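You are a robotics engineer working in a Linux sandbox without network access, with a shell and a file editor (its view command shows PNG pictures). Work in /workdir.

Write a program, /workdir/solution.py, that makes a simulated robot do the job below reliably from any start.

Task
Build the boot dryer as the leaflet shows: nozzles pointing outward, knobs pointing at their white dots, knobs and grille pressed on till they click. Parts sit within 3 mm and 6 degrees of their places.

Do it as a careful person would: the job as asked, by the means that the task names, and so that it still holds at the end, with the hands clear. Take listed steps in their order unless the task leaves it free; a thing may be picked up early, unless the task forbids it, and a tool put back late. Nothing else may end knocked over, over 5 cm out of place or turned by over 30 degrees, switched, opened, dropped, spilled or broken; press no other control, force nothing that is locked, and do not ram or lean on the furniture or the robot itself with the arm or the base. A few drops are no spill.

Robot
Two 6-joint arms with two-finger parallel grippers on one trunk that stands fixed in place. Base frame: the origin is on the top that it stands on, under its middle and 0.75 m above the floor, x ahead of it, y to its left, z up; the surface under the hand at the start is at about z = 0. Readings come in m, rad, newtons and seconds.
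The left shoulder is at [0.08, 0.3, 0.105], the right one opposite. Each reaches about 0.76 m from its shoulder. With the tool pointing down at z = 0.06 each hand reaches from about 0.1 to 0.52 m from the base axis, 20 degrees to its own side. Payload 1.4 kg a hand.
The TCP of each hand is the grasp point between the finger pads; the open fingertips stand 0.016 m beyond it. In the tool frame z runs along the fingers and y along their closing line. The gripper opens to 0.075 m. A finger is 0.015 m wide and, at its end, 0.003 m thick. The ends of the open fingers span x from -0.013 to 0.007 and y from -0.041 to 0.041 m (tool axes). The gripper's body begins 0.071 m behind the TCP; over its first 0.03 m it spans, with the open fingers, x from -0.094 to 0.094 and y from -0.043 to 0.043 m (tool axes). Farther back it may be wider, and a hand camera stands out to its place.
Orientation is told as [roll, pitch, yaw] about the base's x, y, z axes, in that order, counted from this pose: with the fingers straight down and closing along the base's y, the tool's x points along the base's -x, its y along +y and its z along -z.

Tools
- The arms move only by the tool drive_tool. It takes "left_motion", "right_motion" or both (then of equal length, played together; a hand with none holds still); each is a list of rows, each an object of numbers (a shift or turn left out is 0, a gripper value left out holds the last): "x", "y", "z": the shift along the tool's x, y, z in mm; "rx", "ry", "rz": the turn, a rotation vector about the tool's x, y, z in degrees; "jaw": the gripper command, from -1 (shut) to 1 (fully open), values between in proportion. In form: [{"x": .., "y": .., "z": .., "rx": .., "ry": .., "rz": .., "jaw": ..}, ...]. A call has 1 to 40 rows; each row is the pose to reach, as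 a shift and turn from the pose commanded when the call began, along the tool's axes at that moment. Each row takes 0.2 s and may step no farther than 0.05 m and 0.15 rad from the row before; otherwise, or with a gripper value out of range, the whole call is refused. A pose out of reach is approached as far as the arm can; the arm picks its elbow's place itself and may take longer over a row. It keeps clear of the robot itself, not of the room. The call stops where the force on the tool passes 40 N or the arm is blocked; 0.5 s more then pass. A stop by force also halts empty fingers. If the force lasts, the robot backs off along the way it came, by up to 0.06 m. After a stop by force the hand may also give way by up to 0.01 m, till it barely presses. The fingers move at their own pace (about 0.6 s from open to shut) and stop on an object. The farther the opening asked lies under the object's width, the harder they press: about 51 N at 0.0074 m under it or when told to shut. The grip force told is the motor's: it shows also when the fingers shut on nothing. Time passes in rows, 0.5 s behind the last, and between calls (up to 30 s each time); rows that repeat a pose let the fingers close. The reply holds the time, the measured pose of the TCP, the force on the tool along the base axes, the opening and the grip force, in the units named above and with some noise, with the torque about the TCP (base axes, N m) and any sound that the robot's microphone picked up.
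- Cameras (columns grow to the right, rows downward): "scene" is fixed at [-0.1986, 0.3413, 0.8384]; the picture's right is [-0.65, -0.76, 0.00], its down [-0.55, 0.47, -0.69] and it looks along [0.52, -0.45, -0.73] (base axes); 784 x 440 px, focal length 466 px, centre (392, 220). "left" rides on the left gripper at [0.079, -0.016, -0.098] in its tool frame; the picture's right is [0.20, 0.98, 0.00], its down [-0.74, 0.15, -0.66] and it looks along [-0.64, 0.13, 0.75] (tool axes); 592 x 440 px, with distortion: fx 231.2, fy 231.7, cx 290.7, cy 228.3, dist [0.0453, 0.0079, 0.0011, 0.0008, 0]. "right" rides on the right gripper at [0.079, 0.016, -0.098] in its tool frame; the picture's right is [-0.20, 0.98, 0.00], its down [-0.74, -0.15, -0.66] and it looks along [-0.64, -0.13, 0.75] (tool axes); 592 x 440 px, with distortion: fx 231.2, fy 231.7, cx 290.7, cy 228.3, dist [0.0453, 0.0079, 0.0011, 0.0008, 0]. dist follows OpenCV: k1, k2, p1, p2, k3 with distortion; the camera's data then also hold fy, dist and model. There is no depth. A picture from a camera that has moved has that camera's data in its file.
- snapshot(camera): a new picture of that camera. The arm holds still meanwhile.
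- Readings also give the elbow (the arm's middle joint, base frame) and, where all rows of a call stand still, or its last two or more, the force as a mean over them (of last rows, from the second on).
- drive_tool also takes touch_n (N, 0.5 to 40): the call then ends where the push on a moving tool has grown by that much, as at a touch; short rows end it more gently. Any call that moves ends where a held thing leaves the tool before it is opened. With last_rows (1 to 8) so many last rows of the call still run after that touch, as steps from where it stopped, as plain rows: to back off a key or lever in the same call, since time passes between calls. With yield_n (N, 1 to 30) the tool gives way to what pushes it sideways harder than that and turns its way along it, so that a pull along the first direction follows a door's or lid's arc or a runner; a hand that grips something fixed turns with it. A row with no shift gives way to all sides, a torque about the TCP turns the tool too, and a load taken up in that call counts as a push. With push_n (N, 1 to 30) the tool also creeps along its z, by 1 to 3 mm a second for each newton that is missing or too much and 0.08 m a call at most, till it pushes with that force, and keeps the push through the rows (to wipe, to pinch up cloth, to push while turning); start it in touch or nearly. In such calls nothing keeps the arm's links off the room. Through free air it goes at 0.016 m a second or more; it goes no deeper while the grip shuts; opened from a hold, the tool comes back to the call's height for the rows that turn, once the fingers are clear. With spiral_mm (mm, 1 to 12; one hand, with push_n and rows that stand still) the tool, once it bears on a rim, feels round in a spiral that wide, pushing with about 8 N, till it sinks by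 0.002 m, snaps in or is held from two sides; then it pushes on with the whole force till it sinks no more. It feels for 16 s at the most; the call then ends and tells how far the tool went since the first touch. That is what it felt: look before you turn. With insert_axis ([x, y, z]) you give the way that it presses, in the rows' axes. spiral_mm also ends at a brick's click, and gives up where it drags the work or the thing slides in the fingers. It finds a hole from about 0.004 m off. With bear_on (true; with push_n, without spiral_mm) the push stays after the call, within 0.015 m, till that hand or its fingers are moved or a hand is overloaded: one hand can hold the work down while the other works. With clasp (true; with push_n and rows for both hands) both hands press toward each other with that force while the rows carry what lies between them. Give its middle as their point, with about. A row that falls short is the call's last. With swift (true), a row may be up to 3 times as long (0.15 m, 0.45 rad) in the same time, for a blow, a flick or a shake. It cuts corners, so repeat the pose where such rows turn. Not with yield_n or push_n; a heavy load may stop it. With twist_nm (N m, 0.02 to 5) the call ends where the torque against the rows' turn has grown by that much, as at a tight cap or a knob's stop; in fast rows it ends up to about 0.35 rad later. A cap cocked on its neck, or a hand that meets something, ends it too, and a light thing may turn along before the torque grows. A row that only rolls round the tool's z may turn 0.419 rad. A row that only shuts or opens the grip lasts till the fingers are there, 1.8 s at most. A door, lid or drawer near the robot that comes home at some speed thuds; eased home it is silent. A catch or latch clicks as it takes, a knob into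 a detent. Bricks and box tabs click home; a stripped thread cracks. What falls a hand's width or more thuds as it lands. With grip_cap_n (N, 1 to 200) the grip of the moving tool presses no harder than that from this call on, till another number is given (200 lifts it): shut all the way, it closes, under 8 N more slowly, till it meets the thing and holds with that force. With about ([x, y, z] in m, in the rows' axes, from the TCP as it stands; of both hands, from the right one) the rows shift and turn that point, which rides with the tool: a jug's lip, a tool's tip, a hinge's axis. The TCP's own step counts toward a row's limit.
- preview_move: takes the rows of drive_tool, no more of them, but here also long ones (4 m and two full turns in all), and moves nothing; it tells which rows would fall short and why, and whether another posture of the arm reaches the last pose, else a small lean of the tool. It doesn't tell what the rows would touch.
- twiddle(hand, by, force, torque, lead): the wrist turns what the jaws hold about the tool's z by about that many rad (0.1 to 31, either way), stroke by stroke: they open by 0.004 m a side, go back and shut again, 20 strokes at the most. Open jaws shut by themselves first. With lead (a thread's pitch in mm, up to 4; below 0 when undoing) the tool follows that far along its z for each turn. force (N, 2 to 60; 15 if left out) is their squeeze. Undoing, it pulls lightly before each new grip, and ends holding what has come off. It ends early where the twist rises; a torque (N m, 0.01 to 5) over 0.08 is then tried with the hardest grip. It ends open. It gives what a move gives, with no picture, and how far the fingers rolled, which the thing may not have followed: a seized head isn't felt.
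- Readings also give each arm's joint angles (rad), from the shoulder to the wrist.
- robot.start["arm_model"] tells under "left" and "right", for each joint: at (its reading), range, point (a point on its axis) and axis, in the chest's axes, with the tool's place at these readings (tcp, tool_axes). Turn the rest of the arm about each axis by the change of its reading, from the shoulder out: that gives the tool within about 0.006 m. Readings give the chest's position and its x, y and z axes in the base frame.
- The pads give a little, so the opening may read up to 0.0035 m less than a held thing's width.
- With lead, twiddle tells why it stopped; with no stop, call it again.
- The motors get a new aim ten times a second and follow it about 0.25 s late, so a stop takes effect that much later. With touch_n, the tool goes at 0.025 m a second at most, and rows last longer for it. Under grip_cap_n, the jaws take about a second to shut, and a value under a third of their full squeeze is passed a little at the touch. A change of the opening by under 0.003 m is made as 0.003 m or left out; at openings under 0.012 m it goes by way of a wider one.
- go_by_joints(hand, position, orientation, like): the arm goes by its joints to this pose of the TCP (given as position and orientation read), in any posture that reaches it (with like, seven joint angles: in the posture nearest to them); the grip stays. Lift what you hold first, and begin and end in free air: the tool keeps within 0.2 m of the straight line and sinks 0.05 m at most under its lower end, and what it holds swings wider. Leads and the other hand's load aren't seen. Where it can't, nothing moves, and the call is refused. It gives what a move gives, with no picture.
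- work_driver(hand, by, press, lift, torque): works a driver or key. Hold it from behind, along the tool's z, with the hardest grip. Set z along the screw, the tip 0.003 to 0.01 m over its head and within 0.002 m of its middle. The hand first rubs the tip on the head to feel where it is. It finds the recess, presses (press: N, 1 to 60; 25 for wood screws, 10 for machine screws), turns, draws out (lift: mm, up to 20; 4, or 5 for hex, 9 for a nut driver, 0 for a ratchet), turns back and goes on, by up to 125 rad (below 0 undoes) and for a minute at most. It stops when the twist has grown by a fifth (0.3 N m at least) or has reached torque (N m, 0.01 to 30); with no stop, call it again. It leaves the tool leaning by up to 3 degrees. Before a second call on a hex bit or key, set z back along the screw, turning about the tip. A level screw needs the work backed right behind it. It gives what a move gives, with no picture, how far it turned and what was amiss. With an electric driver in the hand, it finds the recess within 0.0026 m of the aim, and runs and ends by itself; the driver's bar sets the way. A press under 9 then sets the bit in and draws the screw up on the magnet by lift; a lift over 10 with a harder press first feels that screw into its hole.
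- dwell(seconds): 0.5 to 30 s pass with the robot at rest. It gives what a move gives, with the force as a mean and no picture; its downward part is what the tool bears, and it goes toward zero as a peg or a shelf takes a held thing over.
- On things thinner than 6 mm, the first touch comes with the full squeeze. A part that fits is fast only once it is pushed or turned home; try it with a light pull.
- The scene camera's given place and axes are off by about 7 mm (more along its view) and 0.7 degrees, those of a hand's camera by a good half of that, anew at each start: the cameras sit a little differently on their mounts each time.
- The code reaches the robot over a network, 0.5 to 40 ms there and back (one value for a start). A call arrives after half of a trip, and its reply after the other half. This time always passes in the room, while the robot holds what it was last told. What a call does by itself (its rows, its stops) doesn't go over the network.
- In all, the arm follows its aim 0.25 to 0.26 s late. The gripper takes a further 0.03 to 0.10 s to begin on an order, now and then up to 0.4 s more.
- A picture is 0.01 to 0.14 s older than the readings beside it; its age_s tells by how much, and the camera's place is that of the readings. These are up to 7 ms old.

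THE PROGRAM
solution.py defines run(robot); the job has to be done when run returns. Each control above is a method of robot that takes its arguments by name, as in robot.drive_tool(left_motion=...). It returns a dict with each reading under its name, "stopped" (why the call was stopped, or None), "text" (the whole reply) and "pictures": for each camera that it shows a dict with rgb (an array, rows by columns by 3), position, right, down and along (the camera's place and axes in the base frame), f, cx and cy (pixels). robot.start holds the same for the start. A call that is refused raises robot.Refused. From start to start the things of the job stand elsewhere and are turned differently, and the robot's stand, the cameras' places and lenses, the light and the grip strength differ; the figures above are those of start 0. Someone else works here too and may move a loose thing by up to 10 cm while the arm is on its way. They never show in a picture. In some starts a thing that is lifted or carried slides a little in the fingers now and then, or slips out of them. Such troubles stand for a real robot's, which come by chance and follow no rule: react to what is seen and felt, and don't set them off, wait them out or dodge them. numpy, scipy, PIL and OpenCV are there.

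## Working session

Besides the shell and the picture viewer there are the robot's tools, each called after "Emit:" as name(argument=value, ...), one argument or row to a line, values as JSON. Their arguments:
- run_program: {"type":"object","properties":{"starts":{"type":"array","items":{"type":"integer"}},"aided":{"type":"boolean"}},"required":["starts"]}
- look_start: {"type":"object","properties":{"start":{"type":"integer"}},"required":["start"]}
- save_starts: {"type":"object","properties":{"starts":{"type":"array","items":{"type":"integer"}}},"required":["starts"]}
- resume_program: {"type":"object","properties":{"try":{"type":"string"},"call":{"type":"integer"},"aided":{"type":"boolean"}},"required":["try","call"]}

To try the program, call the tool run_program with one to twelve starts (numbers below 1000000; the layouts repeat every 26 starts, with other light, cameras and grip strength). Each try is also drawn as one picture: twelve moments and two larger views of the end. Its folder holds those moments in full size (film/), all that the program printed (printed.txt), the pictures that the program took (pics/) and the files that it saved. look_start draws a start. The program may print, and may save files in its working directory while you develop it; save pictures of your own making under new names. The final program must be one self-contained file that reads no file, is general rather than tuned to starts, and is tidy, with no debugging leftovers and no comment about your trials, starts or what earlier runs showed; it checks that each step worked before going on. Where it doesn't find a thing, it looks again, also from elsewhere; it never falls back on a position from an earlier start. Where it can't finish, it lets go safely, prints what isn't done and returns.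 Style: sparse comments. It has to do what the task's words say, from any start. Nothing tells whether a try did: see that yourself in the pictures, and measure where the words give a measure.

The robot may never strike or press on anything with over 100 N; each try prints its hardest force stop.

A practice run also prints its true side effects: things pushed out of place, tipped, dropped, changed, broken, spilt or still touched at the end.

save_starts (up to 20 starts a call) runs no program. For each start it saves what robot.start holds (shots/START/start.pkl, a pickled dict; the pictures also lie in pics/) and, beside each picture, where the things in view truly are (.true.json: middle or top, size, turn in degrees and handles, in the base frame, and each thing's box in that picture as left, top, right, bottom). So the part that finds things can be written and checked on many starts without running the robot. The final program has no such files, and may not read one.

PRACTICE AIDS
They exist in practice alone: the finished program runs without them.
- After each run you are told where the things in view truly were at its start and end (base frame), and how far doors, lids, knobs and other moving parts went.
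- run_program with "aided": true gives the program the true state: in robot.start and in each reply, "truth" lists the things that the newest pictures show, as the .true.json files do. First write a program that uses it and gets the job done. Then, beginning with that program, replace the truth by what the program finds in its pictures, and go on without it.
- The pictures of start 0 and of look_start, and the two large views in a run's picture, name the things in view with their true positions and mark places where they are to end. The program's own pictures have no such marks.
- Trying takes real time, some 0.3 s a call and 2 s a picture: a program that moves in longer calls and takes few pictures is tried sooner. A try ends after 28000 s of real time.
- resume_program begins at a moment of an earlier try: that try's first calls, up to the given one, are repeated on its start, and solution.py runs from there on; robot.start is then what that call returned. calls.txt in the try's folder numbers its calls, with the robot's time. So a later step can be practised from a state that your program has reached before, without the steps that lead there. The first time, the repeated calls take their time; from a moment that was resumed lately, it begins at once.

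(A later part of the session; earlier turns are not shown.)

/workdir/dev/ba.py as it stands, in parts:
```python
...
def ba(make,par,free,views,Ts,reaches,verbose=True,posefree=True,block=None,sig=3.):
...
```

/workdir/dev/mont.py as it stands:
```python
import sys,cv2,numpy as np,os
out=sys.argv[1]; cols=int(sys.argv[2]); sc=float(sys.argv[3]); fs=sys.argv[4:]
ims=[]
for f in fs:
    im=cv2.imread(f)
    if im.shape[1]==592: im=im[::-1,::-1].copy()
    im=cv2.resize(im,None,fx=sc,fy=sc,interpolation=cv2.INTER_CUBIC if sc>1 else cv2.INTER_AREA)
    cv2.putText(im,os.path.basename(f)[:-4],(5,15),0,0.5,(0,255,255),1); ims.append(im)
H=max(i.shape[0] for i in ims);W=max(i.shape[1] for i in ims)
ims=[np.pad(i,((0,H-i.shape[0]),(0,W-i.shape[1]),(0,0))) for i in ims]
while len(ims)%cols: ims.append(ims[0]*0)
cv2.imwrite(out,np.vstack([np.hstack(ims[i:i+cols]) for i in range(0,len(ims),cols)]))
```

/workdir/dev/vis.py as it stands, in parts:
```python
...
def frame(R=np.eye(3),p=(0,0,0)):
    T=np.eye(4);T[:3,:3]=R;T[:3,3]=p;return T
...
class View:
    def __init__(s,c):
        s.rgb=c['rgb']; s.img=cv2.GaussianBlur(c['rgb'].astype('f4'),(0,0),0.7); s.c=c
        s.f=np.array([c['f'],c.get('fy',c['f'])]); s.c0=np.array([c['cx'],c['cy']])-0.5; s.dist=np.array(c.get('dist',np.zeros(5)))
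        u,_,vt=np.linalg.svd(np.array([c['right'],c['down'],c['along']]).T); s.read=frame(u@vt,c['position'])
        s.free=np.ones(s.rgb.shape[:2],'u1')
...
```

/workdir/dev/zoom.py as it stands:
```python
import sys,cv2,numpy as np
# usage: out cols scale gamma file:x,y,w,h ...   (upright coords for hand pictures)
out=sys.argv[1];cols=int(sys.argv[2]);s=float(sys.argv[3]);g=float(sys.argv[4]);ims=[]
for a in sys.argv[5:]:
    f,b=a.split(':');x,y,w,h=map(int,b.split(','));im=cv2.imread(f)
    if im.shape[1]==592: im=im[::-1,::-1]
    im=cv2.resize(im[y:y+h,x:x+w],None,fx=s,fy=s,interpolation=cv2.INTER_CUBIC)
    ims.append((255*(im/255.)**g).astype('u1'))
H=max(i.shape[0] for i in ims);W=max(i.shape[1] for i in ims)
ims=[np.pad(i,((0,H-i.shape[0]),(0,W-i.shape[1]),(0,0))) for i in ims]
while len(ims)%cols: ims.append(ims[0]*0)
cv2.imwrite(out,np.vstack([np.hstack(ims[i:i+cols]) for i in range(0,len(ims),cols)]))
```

View /workdir/v/a.png

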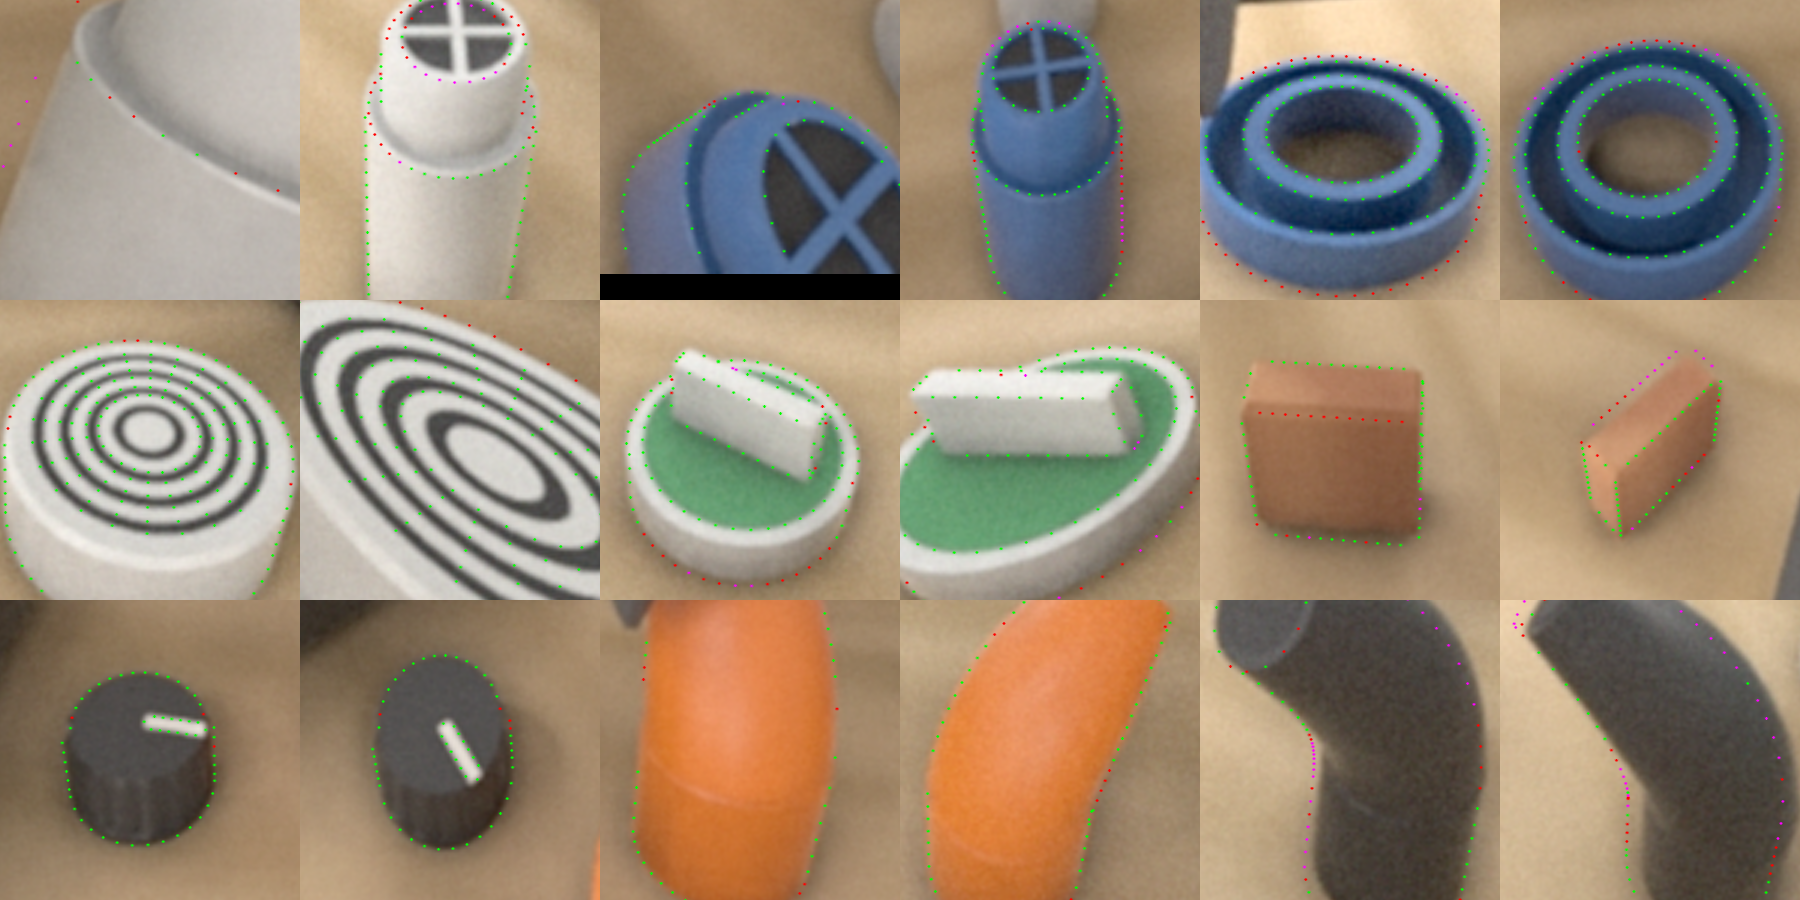

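```bash
cd /workdir
mkdir -p src; cat > src/00_head.py <<'E'
"""Builds the boot dryer from its loose parts.

The hand cameras calibrate the arms on the dryer's base. Each part is then found, gripped, measured
in the fingers, lined up over its place, pushed home and checked by fitting its shape to the pictures.
Lengths are in metres, angles in radians, poses are 4 x 4 matrices in the robot's base frame.
"""
import itertools
from dataclasses import dataclass, field

import cv2
import numpy as np
from scipy.spatial import ConvexHull
from scipy.spatial.transform import Rotation

MM = 0.001
DEG = np.pi / 180
X, Y, Z = np.eye(3)


class Failed(Exception):
    pass


# ---------------------------------------------------------------- geometry

def norm(v):
    return np.linalg.norm(v, axis=-1)


def unit(v):
    return v / np.maximum(norm(v), 1e-12)[..., None]


def wrap(angle, period=2 * np.pi):
    return (angle + period / 2) % period - period / 2


def shift(p):
    p = np.asarray(p, float)
    T = np.tile(np.eye(4), p.shape[:-1] + (1, 1))
    T[..., :3, 3] = p
    return T


def turn(axis, angle):
    angle = np.asarray(angle, float)
    T = np.tile(np.eye(4), angle.shape + (1, 1))
    i, j = (axis + 1) % 3, (axis + 2) % 3
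    T[..., i, i] = T[..., j, j] = np.cos(angle)
    T[..., j, i] = np.sin(angle)
    T[..., i, j] = -np.sin(angle)
    return T


def standing(x, y, yaw=0.0, z=0.0):
    return shift([x, y, z]) @ turn(2, yaw)


def inv(T):
    out = np.zeros_like(T)
    out[..., :3, :3] = np.swapaxes(T[..., :3, :3], -1, -2)
    out[..., :3, 3] = -np.einsum('...ji,...j->...i', T[..., :3, :3], T[..., :3, 3])
    out[..., 3, 3] = 1
    return out


def apply(T, points):
    return points @ np.swapaxes(T[..., :3, :3], -1, -2) + T[..., None, :3, 3]


def from_twist(x):
    T = shift(x[:3])
    T[:3, :3] = Rotation.from_rotvec(x[3:]).as_matrix()
    return T


def to_twist(T):
    return np.r_[T[:3, 3], Rotation.from_matrix(T[:3, :3]).as_rotvec()]


def adjoint(T):
    R = T[:3, :3]
    return np.block([[R, np.cross(T[:3, 3], R.T).T], [np.zeros((3, 3)), R]])


def heading(T):
    return np.arctan2(T[..., 1, 0], T[..., 0, 0])


def lean(T):
    return np.arccos(np.clip(T[..., 2, 2], -1, 1))


def circle(n):
    a = (np.arange(n) + 0.5) * 2 * np.pi / n
    return np.c_[np.cos(a), np.sin(a), np.zeros(n)]


def between(a, b, n):
    return np.linspace(a, b, 2 * n + 1)[1::2]


# ---------------------------------------------------------------- arm kinematics

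DOWN = np.diag([-1.0, 1, -1, 1])
SHOULDER = {'left': shift([0.06, 0.3, 0.105]), 'right': shift([0.06, -0.3, 0.105])}
JOINT_AXES = (2, 1, 1, 1, 0, 2)
LINKS = shift([[0, 0, 0], [0.02, 0, 0], [0, 0, 0.264], [-0.06, 0, 0.245], [0, 0, 0.074], [0, 0, 0]])
FLANGE = shift([0.044, 0, 0.1663])
Q_MIN = np.array([-2.55, -1.53, 0.04, -1.535, -1.535, -2.055])
Q_MAX = np.array([2.55, 2.05, 3.05, 1.535, 1.535, 2.055])
MOUNT = {
    hand: from_twist(np.r_[0.0786, 0.0162 * side, -0.0975, Rotation.from_matrix(
        [[-0.2029 * side, -0.7384, -0.6431], [0.9792, -0.1531 * side, -0.1332 * side],
         [0, -0.6567, 0.7542]]).as_rotvec()]) @ turn(2, 0)
    for hand, side in (('left', -1), ('right', 1))}


def chain(root, q):
    """Frames of the six joints and of the tool, for one posture or many."""
    frames, T = [], root
    for k, axis in enumerate(JOINT_AXES):
        T = T @ LINKS[k] @ turn(axis, q[..., k])
        frames.append(T)
    return frames + [T @ FLANGE]


def solve_joints(root, tool):
    """The elbow-up posture for a tool pose; NaN where it is out of reach."""
    wrist = inv(root) @ tool @ inv(FLANGE)
    x, y, z = np.moveaxis(wrist[..., :3, 3], -1, 0)
    swing = np.arctan2(y, x)
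    M = turn(2, -swing) @ wrist
    tip = np.arcsin(np.clip(-M[..., 1, 2], -1, 1))
    pitch = (np.arctan2(M[..., 0, 2], M[..., 2, 2]) + 0.5) % (2 * np.pi) - 0.5
    roll = heading(inv(turn(1, pitch) @ turn(0, tip)) @ M)
    r = np.hypot(x, y) - 0.02 - 0.074 * np.sin(pitch)
    h = z - 0.074 * np.cos(pitch)
    a, b = 0.264, np.hypot(0.06, 0.245)
    c = (r * r + h * h - a * a - b * b) / (2 * a * b)
    bend = np.arccos(np.where(np.abs(c) < 1, c, np.nan))
    lift = np.arctan2(r, h) - np.arctan2(b * np.sin(bend), a + b * np.cos(bend))
    elbow = bend + np.arctan2(0.06, 0.245)
    return np.stack([swing, lift, elbow, pitch - lift - elbow, tip, roll], -1)


def joint_room(q):
    """Least distance from a joint limit or from a stretched elbow."""
    room = np.minimum(np.minimum(q - Q_MIN, Q_MAX - q).min(-1), (q[..., 2] - 0.5) / 3)
    return np.nan_to_num(room, nan=-1.0)


def pointing(position, yaw, tilt):
    """A tool pose whose fingers lean by tilt from straight down toward the heading yaw."""
    return shift(position) @ turn(2, yaw) @ turn(1, -np.asarray(tilt)) @ DOWN
E
sed -i 's/ @ turn(2, 0)$//' src/00_head.py
cat > src/10_shapes.py <<'E'


# ---------------------------------------------------------------- shapes

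class Shape:
    """A thing's visible edges, its curved outlines and the convex solids that hide what is behind them.

    Built in millimetres. A line's sign is +1 where its outer side is the brighter one, -1 where it is
    the darker one and 0 where either may be; it shows only from the side that `face` points to.
    """

    def __init__(self):
        self.lines, self.sweeps, self.solids = [], [], []

    def line(self, points, tangent, outward, sign=0, face=(0, 0, 0)):
        def each(v):
            return np.broadcast_to(np.asarray(v, float), points.shape)
        self.lines.append((points * MM, unit(each(tangent)), each(outward), np.full(len(points), sign), each(face)))

    def segment(self, a, b, outward, n, sign=0, face=(0, 0, 0)):
        self.line(between(a, b, n), np.subtract(b, a), outward, sign, face)

    def ring(self, r, z, n, sign=0, side=0, at=(0, 0)):
        """A circle on a top face (side 0), or only its near (+1) or far (-1) half."""
        u = circle(n)
        self.line(u * r + [*at, z], np.cross(Z, u), u, sign, side * u if side else Z)

    def sweep(self, centres, axes, radii, slopes):
        self.sweeps.append((centres * MM, axes, radii * MM, slopes))

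    def solid(self, corners):
        corners = np.asarray(corners, float) * MM
        self.solids.append((corners, np.unique(ConvexHull(corners).equations.round(7), axis=0)))

    def rod(self, r, z0, z1, n, at=(0, 0), r1=None):
        r1 = r1 or r
        self.sweep(between([*at, z0], [*at, z1], n), np.tile(Z, (n, 1)), between(r, r1, n),
                   np.full(n, (r1 - r) / (z1 - z0)))
        self.solid(np.r_[circle(16) * r + [*at, z0], circle(16) * r1 + [*at, z1]])

    def can(self, r, top, height, n, m, r1=None):
        self.rod(r, 0, height, n, r1=r1)
        self.ring(top, height, m, side=-1)
        self.ring(r, 0, m, side=1)

    def box(self, hx, hy, z0, z1, n):
        for k in (1, -1):
            for z, low in ((z1, 0), (z0, 1)):
                out = 1 - 2 * low
                self.segment((-0.85 * hx, k * hy, z), (0.85 * hx, k * hy, z), (0, k, out), n, 0, (0, k * low, 0))
                self.segment((k * hx, -0.7 * hy, z), (k * hx, 0.7 * hy, z), (k, 0, out), 3, 0, (k * low, 0, 0))
            for j in (1, -1):
                self.segment((k * hx, j * hy, z0 + 2), (k * hx, j * hy, z1 - 2), (k, j, 0), int(z1 - z0) // 4)
        self.solid(list(itertools.product((hx, -hx), (hy, -hy), (z0, z1))))

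    def finish(self):
        self.lines = [np.concatenate(column) for column in zip(*self.lines)]
        self.sweeps = [np.concatenate(column) for column in zip(*self.sweeps)]
        self.corners = np.concatenate([corners for corners, _ in self.solids])
        self.middle = (self.corners.min(0) + self.corners.max(0)) / 2
        return self

    def edges(self, eye):
        """Edge points as seen from eye, their normals across the line of sight, signs and visibility."""
        points, tangent, outward, sign, face = self.lines
        ray = unit(points - eye)
        normal = np.cross(ray, tangent)
        shown = ((face * ray).sum(1) <= 0) & (norm(normal) > 0.12)
        normal = unit(normal) * np.where((normal * outward).sum(1) < 0, -1, 1)[:, None]
        if self.sweeps:
            centres, axes, radii, slopes = self.sweeps
            along = ((eye - centres) * axes).sum(1)
            across = eye - centres - along[:, None] * axes
            c = ((radii + slopes * along) / np.maximum(norm(across), 1e-6)).clip(-1, 1)[:, None]
            for k in (1, -1):
                u = c * unit(across) + k * np.sqrt(1 - c * c) * np.cross(axes, unit(across))
                points = np.r_[points, centres + radii[:, None] * u]
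                normal = np.r_[normal, unit(u - slopes[:, None] * axes)]
                shown = np.r_[shown, np.abs(c[:, 0]) < 0.97]
                sign = np.r_[sign, 0 * radii]
        return points, normal, sign, shown

    def hides(self, eye, points, grow=-0.7 * MM):
        hidden = np.zeros(len(points), bool)
        for _, planes in self.solids:
            rate = (points - eye) @ planes[:, :3].T
            t = -(planes[:, :3] @ eye + planes[:, 3] - grow) / np.where(np.abs(rate) < 1e-12, 1e-12, rate)
            hidden |= np.where(rate < 0, t, 0).max(1) < np.where(rate < 0, 1, t).min(1).clip(None, 1)
        return hidden


DECK, SPIGOT_TOP = 49.8, 84
SPIGOTS = [(68.2, 85.2), (68.2, -85.2), (-68, 85.2), (-68, -85.2)]
WELL_X, SLOT_X, HEAT_X, TIMER_X = 30, 97, -37.7, -91.9


def dryer_shape():
    s = Shape()
    hx, hy, corner = 120, 135, 22.3
    for z, inset, side in ((DECK - 0.4, 0.4, -1), (DECK - 1.4, 0.2, 1), (4.1, 0, 1)):
        for k, u in enumerate(np.split(circle(24), 4)):
            centre = [(hx - corner) * (1, -1, -1, 1)[k], (hy - corner) * (1, 1, -1, -1)[k], z]
            s.line(u * (corner - inset) + centre, np.cross(Z, u), u, 0, side * u)
        for k in (1, -1):
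            x, y = k * (hx - inset), k * (hy - inset)
            s.segment((x, corner - hy, z), (x, hy - corner, z), k * X, 30, 0, side * k * X)
            s.segment((corner - hx, y, z), (hx - corner, y, z), k * Y, 26, 0, side * k * Y)
    rim = circle(16) * corner + np.sign(circle(16)) * [hx - corner, hy - corner, 0]
    s.solid(np.r_[rim + 4.1 * Z, rim + (DECK - 0.4) * Z])
    for x, y in SPIGOTS:
        s.rod(15.35, DECK, SPIGOT_TOP - 1.5, 8, (x, y))
        s.ring(15.35, DECK, 24, side=1, at=(x, y))
        s.ring(11.66, SPIGOT_TOP, 24, 1, at=(x, y))
        for a, b in itertools.product((X, -X), (Y, -Y)):
            for out, run in ((a, b), (b, a)):
                start = np.array([x, y, SPIGOT_TOP]) + 1.43 * out
                s.segment(start + 3 * run, start + 10 * run, out, 2, -1, Z)
    s.ring(23.62, 56.15, 48, 1, at=(WELL_X, 0))
    s.ring(27.15, DECK, 40, side=1, at=(WELL_X, 0))
    for k in (1, -1):
        s.segment((SLOT_X + k * 7.05, -18, DECK), (SLOT_X + k * 7.05, 18, DECK), k * X, 10, 1, Z)
        s.segment((SLOT_X - 5, k * 20.6, DECK), (SLOT_X + 5, k * 20.6, DECK), k * Y, 4, 1, Z)
    for x in (HEAT_X, TIMER_X):
        s.ring(3.04, DECK, 16, -1, at=(x, 23))
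        s.ring(2.6, 57, 8, -1, at=(x, 0))
    return s.finish()


def tube_shape(shoulder, height, spigot=15.5, rim=18.4, top=14.2, vent=11.4):
    s = Shape()
    s.can(19, rim, shoulder, int(shoulder // 4.5), 40)
    s.ring(rim, shoulder, 40, side=1)
    s.rod(spigot, shoulder, height - 1.5, 5)
    s.ring(top, height, 32, side=-1)
    s.ring(vent, height, 24, 1)
    return s.finish()


def cup_shape(wall=12.5, top=30, inner=27.7, hub=20.3, hole=15.8):
    s = Shape()
    s.can(30, top, wall, 4, 56)
    s.ring(inner, wall, 48, 1)
    s.ring(hub, 14, 40, -1)
    s.ring(hole, 14, 40, 1)
    s.solid(np.r_[circle(16) * hub, circle(16) * hub + 14 * Z])
    return s.finish()


def grille_shape(r=29.8, top=29.2, first=24.2, pitch=5.55, width=2.5):
    s = Shape()
    s.can(r, top, 22, 6, 56)
    for k in range(3):
        s.ring(first - k * pitch, 22, 24, 1)
        s.ring(first - k * pitch - width, 22, 24, -1)
    return s.finish()


def filter_shape(r=23.3, top=23.5, disc=12.5, green=20.6, hx=15.7, hy=3.0):
    s = Shape()
    s.can(r, top, disc, 3, 48)
    s.ring(green, disc, 40, 1)
    s.box(hx, hy, disc, 28, 8)
    return s.finish()


def cedar_shape(hx=20, hy=7, height=45):
    s = Shape()
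    s.box(hx, hy, 0, height, 12)
    return s.finish()


def knob_shape(r=17, r1=16, top=14.9, height=18, start=1.5, end=15.3, half=1.8):
    s = Shape()
    s.can(r, top, height, 6, 32, r1)
    for k in (1, -1):
        s.segment((start + 1, k * half, height), (end - 1, k * half, height), k * Y, 8, -1, Z)
    s.segment((start, -0.5, height), (start, 0.5, height), -X, 1, -1, Z)
    return s.finish()


def nozzle_shape(collar, x1, z1, x2, z2, r0, r1, r2):
    s = Shape()
    s.rod(19, 0, collar, 6)
    s.ring(19, 0, 40, side=1)
    a, b, c = np.array([[0, 0, collar], [x1, 0, z1], [x2, 0, z2]])
    taper = np.polyfit([0, 0.5, 1], [r0, r1, r2], 2)

    def stations(t):
        k = t[:, None]
        speed = 2 * (1 - k) * (b - a) + 2 * k * (c - b)
        return ((1 - k) ** 2 * a + 2 * k * (1 - k) * b + k * k * c, unit(speed), np.polyval(taper, t),
                np.polyval(np.polyder(taper), t) / norm(speed))

    s.sweep(*stations(between(0, 1, 18)))
    centres, axes, radii, _ = stations(np.linspace(0, 1, 5))
    spokes = [circle(16) @ [np.cross(Y, axis), Y, axis] for axis in axes]
    rings = [centre + r * u for centre, r, u in zip(centres, radii, spokes)]
    for lower, upper in zip(rings, rings[1:]):
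        s.solid(np.r_[lower, upper])
    s.line(rings[-1], np.cross(axes[-1], spokes[-1]), spokes[-1] + axes[-1])
    return s.finish()


def finger_shape(side):
    """One finger in the tool frame with the jaws shut; side is the sign of its y."""
    s = Shape()
    tip = [(6, 0, 16), (2, 0, 16), (6, 3, 16), (2, 3, 16)]
    knee = [(6, 0, 3), (-10, 0, 6), (6, 5, 3), (-10, 5, 6)]
    root = [(10, 3, -60), (-68, 3, -48), (10, 24, -58), (-68, 24, -48)]
    plate = [(10, 3, -70), (-68, 3, -70), (10, 24, -70), (-68, 24, -70)]
    for lower, upper in ((tip, knee), (knee, root), (root, plate)):
        s.solid(np.array(lower + upper) * [1, side, 1])
    s.segment((6, 0, 0), (6, 0, 1), X, 1)
    return s.finish()


DRYER = dryer_shape()
FINGERS = {side: finger_shape(side) for side in (1, -1)}
E
cat > src/20_vision.py <<'E'


# ---------------------------------------------------------------- pictures

class View:
    """A picture with its lens. `pose` is the camera's calibrated pose, `free` marks usable pixels."""

    def __init__(self, camera, picture):
        self.camera = camera
        self.rgb = picture['rgb']
        self.image = cv2.GaussianBlur(self.rgb.astype(np.float32), (0, 0), 0.7)
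        self.focal = np.array([picture['f'], picture.get('fy', picture['f'])])
        self.centre = np.array([picture['cx'], picture['cy']]) - 0.5
        self.dist = np.array(picture.get('dist', np.zeros(5)), float)
        self.read = shift(picture['position'])
        axes = np.array([picture['right'], picture['down'], picture['along']]).T
        self.read[:3, :3] = Rotation.from_matrix(axes).as_matrix()
        self.pose = self.read
        self.free = np.ones(self.rgb.shape[:2], np.uint8)

    def pixels(self, points):
        depth = np.maximum(points[..., 2], 1e-3)
        x, y = (points[..., 0] / depth).clip(-3, 3), (points[..., 1] / depth).clip(-3, 3)
        k1, k2, p1, p2, k3 = self.dist
        r2 = x * x + y * y
        k = 1 + r2 * (k1 + r2 * (k2 + r2 * k3))
        return np.stack([x * k + 2 * p1 * x * y + p2 * (r2 + 2 * x * x),
                         y * k + p1 * (r2 + 2 * y * y) + 2 * p2 * x * y], -1) * self.focal + self.centre

    def project(self, points):
        return self.pixels(apply(inv(self.pose), points))

    def usable(self, uv):
        h, w = self.free.shape
        u, v = np.moveaxis(np.rint(uv).astype(int), -1, 0)
        return (u > 2) & (u < w - 3) & (v > 3) & (v < h - 3) & (self.free[v.clip(0, h - 1), u.clip(0, w - 1)] > 0)

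    def on_screen(self, points, normals):
        """Pixels of edge points, their normals in the picture, and pixels per metre along these."""
        uv = self.pixels(points)
        tangent = unit(self.pixels(points + 1e-4 * np.cross(normals, unit(points))) - uv)
        across = np.c_[tangent[:, 1], -tangent[:, 0]]
        scale = ((self.pixels(points + 1e-4 * normals) - uv) * across).sum(1) / 1e-4
        return uv, across * np.sign(scale)[:, None], np.abs(scale)

    def paint(self, canvas, shape, T, value):
        """Fills the outline of a shape at pose T in the camera's frame."""
        for corners, _ in shape.solids:
            points = apply(T, corners)
            if points[:, 2].min() > 0.005:
                hull = cv2.convexHull(np.rint(self.pixels(points) * 8).astype(np.int32))
                cv2.fillConvexPoly(canvas, hull, value, shift=3)


def sample(image, uv):
    uv = uv.astype(np.float32)
    return cv2.remap(image, uv[..., 0], uv[..., 1], cv2.INTER_LINEAR, borderMode=cv2.BORDER_REPLICATE)


def find_steps(view, uv, across, sign, reach):
    """Offset and strength of the likeliest colour step along each short line."""
    if not len(uv):
        return np.zeros(0), np.zeros(0)
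    k = np.arange(-reach - 1.5, reach + 1.6, 0.5)
    line = uv[:, None] + k[:, None] * across[:, None]
    beside = np.c_[-across[:, 1], across[:, 0]][:, None]
    profile = sum(sample(view.image, line + j * beside) for j in (-1, 0, 1)) / 3
    step, k = profile[:, 4:] - profile[:, :-4], k[2:-2]
    size = np.where(sign[:, None] == 0, np.sqrt((step ** 2).mean(2)), np.maximum(step.mean(2) * sign[:, None], 0))
    mid = size[:, 1:-1]
    score = ((mid >= size[:, :-2]) & (mid > size[:, 2:])) * mid / (mid + 12) * np.exp(-0.5 * (k[1:-1] / reach) ** 2)
    best = score.argmax(1) + 1
    a, b, c = (size[np.arange(len(best)), best + j] for j in (-1, 0, 1))
    return k[best] + 0.25 * (a - c) / np.minimum(a - 2 * b + c, -1e-6), np.where(score.max(1) > 0, b, 0)


def visible_edges(view, shape, T, blockers=()):
    eye = inv(T)[:3, 3]
    points, normals, sign, shown = shape.edges(eye)
    seen = apply(T, points)
    keep = np.flatnonzero(shown & (seen[:, 2] > 0.03) & view.usable(view.pixels(seen)))
    keep = keep[~shape.hides(eye, points[keep])]
    for other, pose in blockers:
        back = inv(pose)
        keep = keep[~other.hides(back[:3, 3], apply(back, seen[keep]), 1 * MM)]
    return seen[keep], normals[keep] @ T[:3, :3].T, sign[keep], keep


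class Edges:
    """A shape's edges at pose T in the camera's frame, matched to the picture within reach pixels.

    A small twist x of the shape in the camera's frame should make `rows @ x` equal `offset`.
    """

    def __init__(self, view, shape, T, reach, blockers=()):
        points, normals, sign, self.index = visible_edges(view, shape, T, blockers)
        self.uv, across, scale = view.on_screen(points, normals)
        self.offset, strength = find_steps(view, self.uv, across, sign, reach)
        self.weight = (strength > 3) * strength ** 2 / (strength ** 2 + 100)
        self.rows = np.c_[normals, np.cross(points, normals)] * scale[:, None]
        self.hits = (self.weight * np.exp(-0.5 * (self.offset / 0.8) ** 2)).sum()
        self.share = self.hits / (len(self.offset) + 5)


@dataclass
class Fit:
    pose: np.ndarray
    information: np.ndarray
    hits: float
    share: float
    count: int


def fit(shape, pose, spread, sights, reaches=(6, 4, 3, 2, 2)):
    """Refines a pose on the edges in one or more pictures.

    spread is the covariance of a twist in the shape's own frame. Each sight is a view, the transform from
    the pose's frame to its camera, and the (shape, pose in that camera) pairs that may be in the way.
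    """
    prior, total = np.linalg.inv(spread), np.zeros(6)
    for reach in reaches:
        found = [Edges(view, shape, T @ pose, reach, blockers) for view, T, blockers in sights]
        rows = np.concatenate([e.rows @ adjoint(T @ pose) for e, (_, T, _) in zip(found, sights)])
        offset = np.concatenate([e.offset for e in found])
        weight = np.concatenate([e.weight for e in found])
        x = np.zeros(6)
        for scale in reach / np.array([1.5, 2.5, 3.5, 4]):
            w = weight / (1 + ((offset - rows @ x) / scale) ** 2) ** 2 / max(scale, 1) ** 2
            information = rows.T @ (rows * w[:, None])
            x = np.linalg.solve(information + prior, rows.T @ (w * offset) - prior @ total)
        pose, total = pose @ from_twist(x), total + x
    found = [Edges(view, shape, T @ pose, 2, blockers) for view, T, blockers in sights]
    hits, count = sum(e.hits for e in found), sum(len(e.offset) for e in found)
    return Fit(pose, information, hits, hits / (count + 5), count)


def edge_maps(view):
    """How well each pixel matches an edge of each of 16 directions: signed ones first, then either sign."""
    if not hasattr(view, 'maps'):
        smooth = cv2.GaussianBlur(np.log(view.image.mean(2) + 20), (0, 0), 1.2)
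        gx, gy = cv2.Sobel(smooth, cv2.CV_32F, 1, 0) / 8, cv2.Sobel(smooth, cv2.CV_32F, 0, 1) / 8
        size = np.hypot(gx, gy) + 1e-6
        gain = size / (size + 0.02) * (view.free > 0)
        maps = []
        for a in np.arange(16) * np.pi / 8:
            match = np.maximum((gx * np.cos(a) + gy * np.sin(a)) / size, 0) ** 6 * gain
            maps.append(cv2.GaussianBlur(cv2.dilate(match.astype(np.float32), np.ones((3, 3))), (0, 0), 1.5))
        maps = np.pad((255 * np.array(maps)).astype(np.uint8), ((0, 0), (1, 1), (1, 1)))
        view.maps = np.r_[maps, np.maximum(maps, np.roll(maps, 8, 0))]
    return view.maps


def best_guesses(view, shape, T, twists, count, blockers=()):
    """Of many small twists of a shape at pose T in the camera's frame, those that fit best and differ."""
    points, normals, sign, _ = visible_edges(view, shape, T, blockers)
    if len(points) < 8:
        return twists[:1]
    some = slice(None, None, 1 + len(points) // 200)
    points, normals, sign = points[some], normals[some], sign[some]
    across = view.on_screen(points, normals)[1]
    layer = np.rint(np.arctan2(across[:, 1], across[:, 0]) * 8 / np.pi + 8 * (sign < 0)).astype(int) % 16
    moves = shift(twists[:, :3])
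    moves[:, :3, :3] = Rotation.from_rotvec(twists[:, 3:]).as_matrix()
    uv = view.pixels(apply(T @ moves @ inv(T), points))
    u, v = np.moveaxis(np.rint(uv).astype(int) + 1, -1, 0)
    maps = edge_maps(view)
    score = maps[layer + 16 * (sign == 0), v.clip(0, maps.shape[1] - 1), u.clip(0, maps.shape[2] - 1)].mean(1)
    chosen = []
    for _ in range(count):
        chosen.append(score.argmax())
        score[norm(uv[:, ::8] - uv[chosen[-1], ::8]).mean(1) < 5] = -1
    return twists[chosen]


def spread_of(position, tilt, yaw):
    return np.diag(np.r_[np.broadcast_to(position, 3), tilt, tilt, yaw] ** 2)
E
cat > src/30_calibration.py <<'E'


# ---------------------------------------------------------------- calibration

class Calibration:
    """The dryer's place and all that the readings get wrong, estimated from pictures of the dryer.

    The state holds the dryer's x, y and yaw, the scene camera's error and, for each arm, the error of its
    foot, its joint offsets, the error of its camera's mount, its joints' sag and their backlash.
    """

    ARM = np.r_[[0.012] * 3, [0.015] * 3, [0.04] * 6, [0.004] * 3, [0.006] * 3,
                0, 0.002, 0.003, 0.01, 0.015, 0, [0.002] * 6] + 1e-6
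    START = {'scene': 3, 'left': 9, 'right': 39}
    JITTER = spread_of(0.3 * MM, 0.0015, 0.0015)

    def __init__(self):
        self.x = np.zeros(69)
        self.cov = np.diag(np.r_[0.1, 0.1, 0.3, [0.007] * 3, [0.01] * 3, self.ARM, self.ARM] ** 2)
        self.prior = self.x.copy(), self.cov.copy()
        self.samples = []

    @property
    def dryer(self):
        return standing(*self.x[:3])

    def terms(self, hand):
        return self.x[self.START[hand]:][:30].reshape(5, 6)

    def root(self, hand):
        return SHOULDER[hand] @ from_twist(self.terms(hand)[0])

    def mount(self, hand):
        return from_twist(self.terms(hand)[2]) @ MOUNT[hand]

    @staticmethod
    def load(q):
        """Roughly the torque that the arm's weight puts on each joint."""
        upper, fore = q[..., 1], q[..., 1] + q[..., 2]
        hand = fore + q[..., 3]
        wrist = 0.8 * np.sin(hand) + 1.6 * np.sin(hand) * np.cos(q[..., 4])
        elbow = wrist + 5 * np.sin(fore - 0.24)
        none = np.zeros_like(upper)
        return np.stack([none, elbow + 8.4 * np.sin(upper), elbow, wrist, -1.6 * np.cos(hand) * np.sin(q[..., 4]),
                         none], -1)

    def frames(self, hand, q, way=0):
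        _, offset, _, sag, lash = self.terms(hand)
        return chain(self.root(hand), q + offset + sag * self.load(q) + lash * way)

    def tool(self, hand, q, way=0):
        return self.frames(hand, q, way)[-1]

    def joints(self, hand, tool):
        """The readings at which the tool truly has this pose."""
        _, offset, _, sag, _ = self.terms(hand)
        q = solve_joints(self.root(hand), tool) - offset
        return q - sag * self.load(q)

    def camera(self, view):
        """The camera's pose, and the twists of the world in it per unit of each state."""
        J = np.zeros((6, len(self.x)))
        k = self.START[view.camera]
        if view.camera == 'scene':
            J[:, k:k + 6] = -np.eye(6)
            return view.read @ from_twist(self.x[k:k + 6]), J
        frames = self.frames(view.camera, view.q, view.way)
        pose = frames[-1] @ self.mount(view.camera)
        back = inv(pose)
        axes = np.array([adjoint(back @ T)[:, 3 + axis] for T, axis in zip(frames, JOINT_AXES)]).T
        J[:, k:k + 30] = -np.hstack([adjoint(back @ self.root(view.camera)), axes, adjoint(back @ frames[-1]),
                                     axes * self.load(view.q), axes * view.way])
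        return pose, J

    def expect(self, view, pose, on_dryer=False):
        """A thing's pose in the camera, the derivative of its twist by the state, and the arm's jitter."""
        camera, J = self.camera(view)
        T = inv(camera) @ pose
        J = adjoint(inv(T)) @ J
        if on_dryer:
            J[:, :3] = adjoint(inv(pose) @ shift(self.dryer[:3, 3]))[:, [0, 1, 5]]
        A = adjoint(inv(T) @ shift(0.12 * Z))
        return T, J, A @ self.JITTER @ A.T

    def add(self, view, measured, information):
        """Takes in the dryer's pose as fitted in a camera's frame."""
        self.samples.append((view, measured, information))
        mean, cov = self.prior
        for _ in range(2):
            A = np.linalg.inv(cov)
            b = A @ (mean - self.x)
            for view, measured, information in self.samples:
                T, J, jitter = self.expect(view, self.dryer, True)
                W = information @ np.linalg.inv(np.eye(6) + jitter @ information)
                A, b = A + J.T @ W @ J, b + J.T @ W @ to_twist(inv(T) @ measured)
            self.cov = np.linalg.inv(A)
            self.x = self.x + self.cov @ b

    def loosen(self, distance):
        """Allows for the dryer having slid by about this much."""
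        self.cov = self.cov.copy()
        self.cov[:3, :3] += np.diag([1, 1, 25]) * distance ** 2
        self.prior, self.samples = (self.x.copy(), self.cov.copy()), []
E
cat > src/40_arm.py <<'E'


# ---------------------------------------------------------------- motion

OPEN = 0.075


class Arm:
    """Drives one arm along joint paths, leading each joint by its friction."""

    def __init__(self, robot, hand, calibration):
        self.robot, self.hand, self.calibration = robot, hand, calibration
        self.way = np.zeros(6)
        self.lead = np.outer([1, -1], [7, 15, 14, 17, 12, 12]) * 0.001
        self.q = None
        self.take(robot.start)
        self.aim = self.read

    def take(self, reply):
        self.reply = reply
        self.read = shift(reply[self.hand + '_position'])
        self.read[:3, :3] = Rotation.from_euler('xyz', reply[self.hand + '_orientation']).as_matrix() @ DOWN[:3, :3]
        q = solve_joints(SHOULDER[self.hand], self.read)
        if self.q is not None:
            self.way = np.clip(self.way + (q - self.q) / 0.003, -1, 1)
        self.q = q
        self.gap = reply[self.hand + '_finger_gap']
        self.force = np.array(reply[self.hand + '_wrist_force'])

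    @property
    def tool(self):
        return self.calibration.tool(self.hand, self.q, self.way)

    def joints(self, tool):
        return self.calibration.joints(self.hand, tool)

    def rows(self, poses, gap=None):
        rows = []
        for pose in poses:
            x = to_twist(inv(self.aim) @ pose) / np.repeat([MM, DEG], 3)
            rows.append(dict(zip(('x', 'y', 'z', 'rx', 'ry', 'rz'), x.tolist())))
            if gap is not None:
                rows[-1]['jaw'] = float(np.clip(2 * gap / OPEN - 1, -1, 1))
        return rows

    def drive(self, poses, gap=None, **options):
        """Plays commanded poses; returns why the arm stopped early, if it did."""
        for k in range(0, len(poses), 40):
            part = poses[k:k + 40]
            self.take(self.robot.drive_tool(**{self.hand + '_motion': self.rows(part, gap)}, **options))
            self.aim = part[-1]
            if self.reply['stopped']:
                self.aim = self.read
                return self.reply['stopped']
        return None

    def anchor(self):
        """Makes the commanded pose known again, with the hand in free air."""
        q = np.clip(self.q, Q_MIN + 0.01, Q_MAX - 0.01)
        pose = chain(SHOULDER[self.hand], q)[-1]
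        angles = Rotation.from_matrix((pose @ DOWN)[:3, :3]).as_euler('xyz')
        self.take(self.robot.go_by_joints(hand=self.hand, position=pose[:3, 3].tolist(), orientation=angles.tolist()))
        self.aim = pose

    def command(self, path, step, gap=None, rest=1, **options):
        """Runs the commanded joints through the postures of path, step metres a row."""
        path = np.clip(path, Q_MIN + 0.004, Q_MAX - 0.004)
        fine = densify(np.r_[[solve_joints(SHOULDER[self.hand], self.aim)], path], 0.01)
        tools = chain(SHOULDER[self.hand], fine)[-1]
        turns = np.arccos(np.clip((np.einsum('nij,nij->n', tools[1:, :3, :3], tools[:-1, :3, :3]) - 1) / 2, -1, 1))
        cost = np.maximum(norm(np.diff(tools[:, :3, 3], axis=0)) / step, turns / min(0.135, 6 * step))
        cost = np.r_[0, np.cumsum(cost + 1e-9)]
        ease = [0.3, 0.65] if cost[-1] > 4 else []
        steps = np.r_[ease, np.ones(max(1, int(np.ceil(cost[-1] - 2 * sum(ease))))), ease[::-1]]
        marks = np.r_[np.cumsum(steps) / steps.sum(), np.ones(rest)] * cost[-1]
        rows = np.stack([np.interp(marks, cost, column) for column in fine.T], -1)
        return self.drive(chain(SHOULDER[self.hand], rows)[-1], gap, **options)

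    def follow(self, path, step=0.035, gap=None, **options):
        """Moves the joints themselves along path."""
        path = densify(np.r_[[self.q], path], 0.02)
        moves = np.diff(path, axis=0)
        moving = np.abs(path - path[0]).max(0) > 0.0012
        way = np.clip(moves / (0.05 * np.abs(moves).max(1, keepdims=True) + 1e-9), -1, 1) * moving
        lead = self.lead.mean(0) + way * (self.lead[0] - self.lead[1]) / 2
        commands = np.r_[[path[0] + lead[0]], path[1:] + lead]
        stopped = self.command(commands, step, gap, **options)
        if not stopped and not options:
            miss = np.clip(path[-1] - self.q, -0.008, 0.008)
            self.lead += 0.4 * miss * np.array([way[-1] > 0.9, way[-1] < -0.9])
            self.lead = np.clip(self.lead, [[0], [-0.03]], [[0.03], [0]])
        return stopped

    def line_to(self, tool, step=0.012, **options):
        """Moves the tool straight to a pose."""
        path = self.joints(straight(self.tool, tool))
        if np.isnan(path).any():
            raise Failed('a pose is out of reach')
        return self.follow(path[1:], step, **options)

    def settle(self, tool, point, within, tries=6):
        """Steps till a point that rides with the tool is within a distance of where that pose puts it."""
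        for k in range(tries + 1):
            miss = apply(tool, point[None])[0] - apply(self.tool, point[None])[0]
            if k == tries or (norm(miss * [1, 1, 0.6]) < within and norm(to_twist(inv(tool) @ self.tool)[3:]) < DEG):
                return miss
            goal = self.q + self.joints(tool) - self.joints(self.tool)
            self.follow([goal], 0.012)

    def jaws(self, gap, **options):
        self.drive([self.aim] * 2, gap, **options)


def densify(path, step):
    pieces = [np.linspace(a, b, int(np.abs(b - a).max() / step) + 2)[1:] for a, b in zip(path, path[1:])]
    return np.concatenate([path[:1]] + pieces)


def straight(a, b, step=0.008):
    x = to_twist(inv(a) @ b)
    n = int(max(norm(x[:3]) / step, norm(x[3:]) / (6 * step))) + 2
    return np.array([a @ from_twist(x * k) for k in np.linspace(0, 1, n)])
E
cat > build.py <<'E'
import glob,sys
s=''.join(open(f).read() for f in sorted(glob.glob('/workdir/src/*.py')))
open('/workdir/dev/core.py','w').write(s)
if len(sys.argv)>1 and sys.argv[1]=='final': open('/workdir/solution.py','w').write(s)
print(len(s.splitlines()),'lines')
E
python3 build.py; python3 -c "
import sys; sys.path.insert(0,'dev'); from core import *
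print(MOUNT['left'].round(4)); q=np.array([.3,.2,1.4,1.2,.3,-.5]); print(solve_joints(SHOULDER['left'],chain(SHOULDER['left'],q)[-1]))"
```

```text
774 lines
[[ 2.029e-01 -7.384e-01 -6.431e-01  7.860e-02]
 [ 9.792e-01  1.531e-01  1.332e-01 -1.620e-02]
 [ 1.000e-04 -6.567e-01  7.541e-01 -9.750e-02]
 [ 0.000e+00  0.000e+00  0.000e+00  1.000e+00]]
[ 0.3  0.2  1.4  1.2  0.3 -0.5]
```

```bash
cd /workdir && ls && cat build.py && wc -l src/*.py dev/*.py
```

```text
build.py
d1
dev
pics
runs
shots
solution.py
src
start0
v
import glob,sys
s=''.join(open(f).read() for f in sorted(glob.glob('/workdir/src/*.py')))
open('/workdir/dev/core.py','w').write(s)
if len(sys.argv)>1 and sys.argv[1]=='final': open('/workdir/solution.py','w').write(s)
print(len(s.splitlines()),'lines')
  155 src/00_head.py
  218 src/10_shapes.py
  176 src/20_vision.py
  103 src/30_calibration.py
  122 src/40_arm.py
   29 dev/ba.py
  774 dev/core.py
   35 dev/kin.py
   12 dev/mont.py
   87 dev/shapes.py
  121 dev/vis.py
   49 dev/x.py
   12 dev/zoom.py
 1893 total
```

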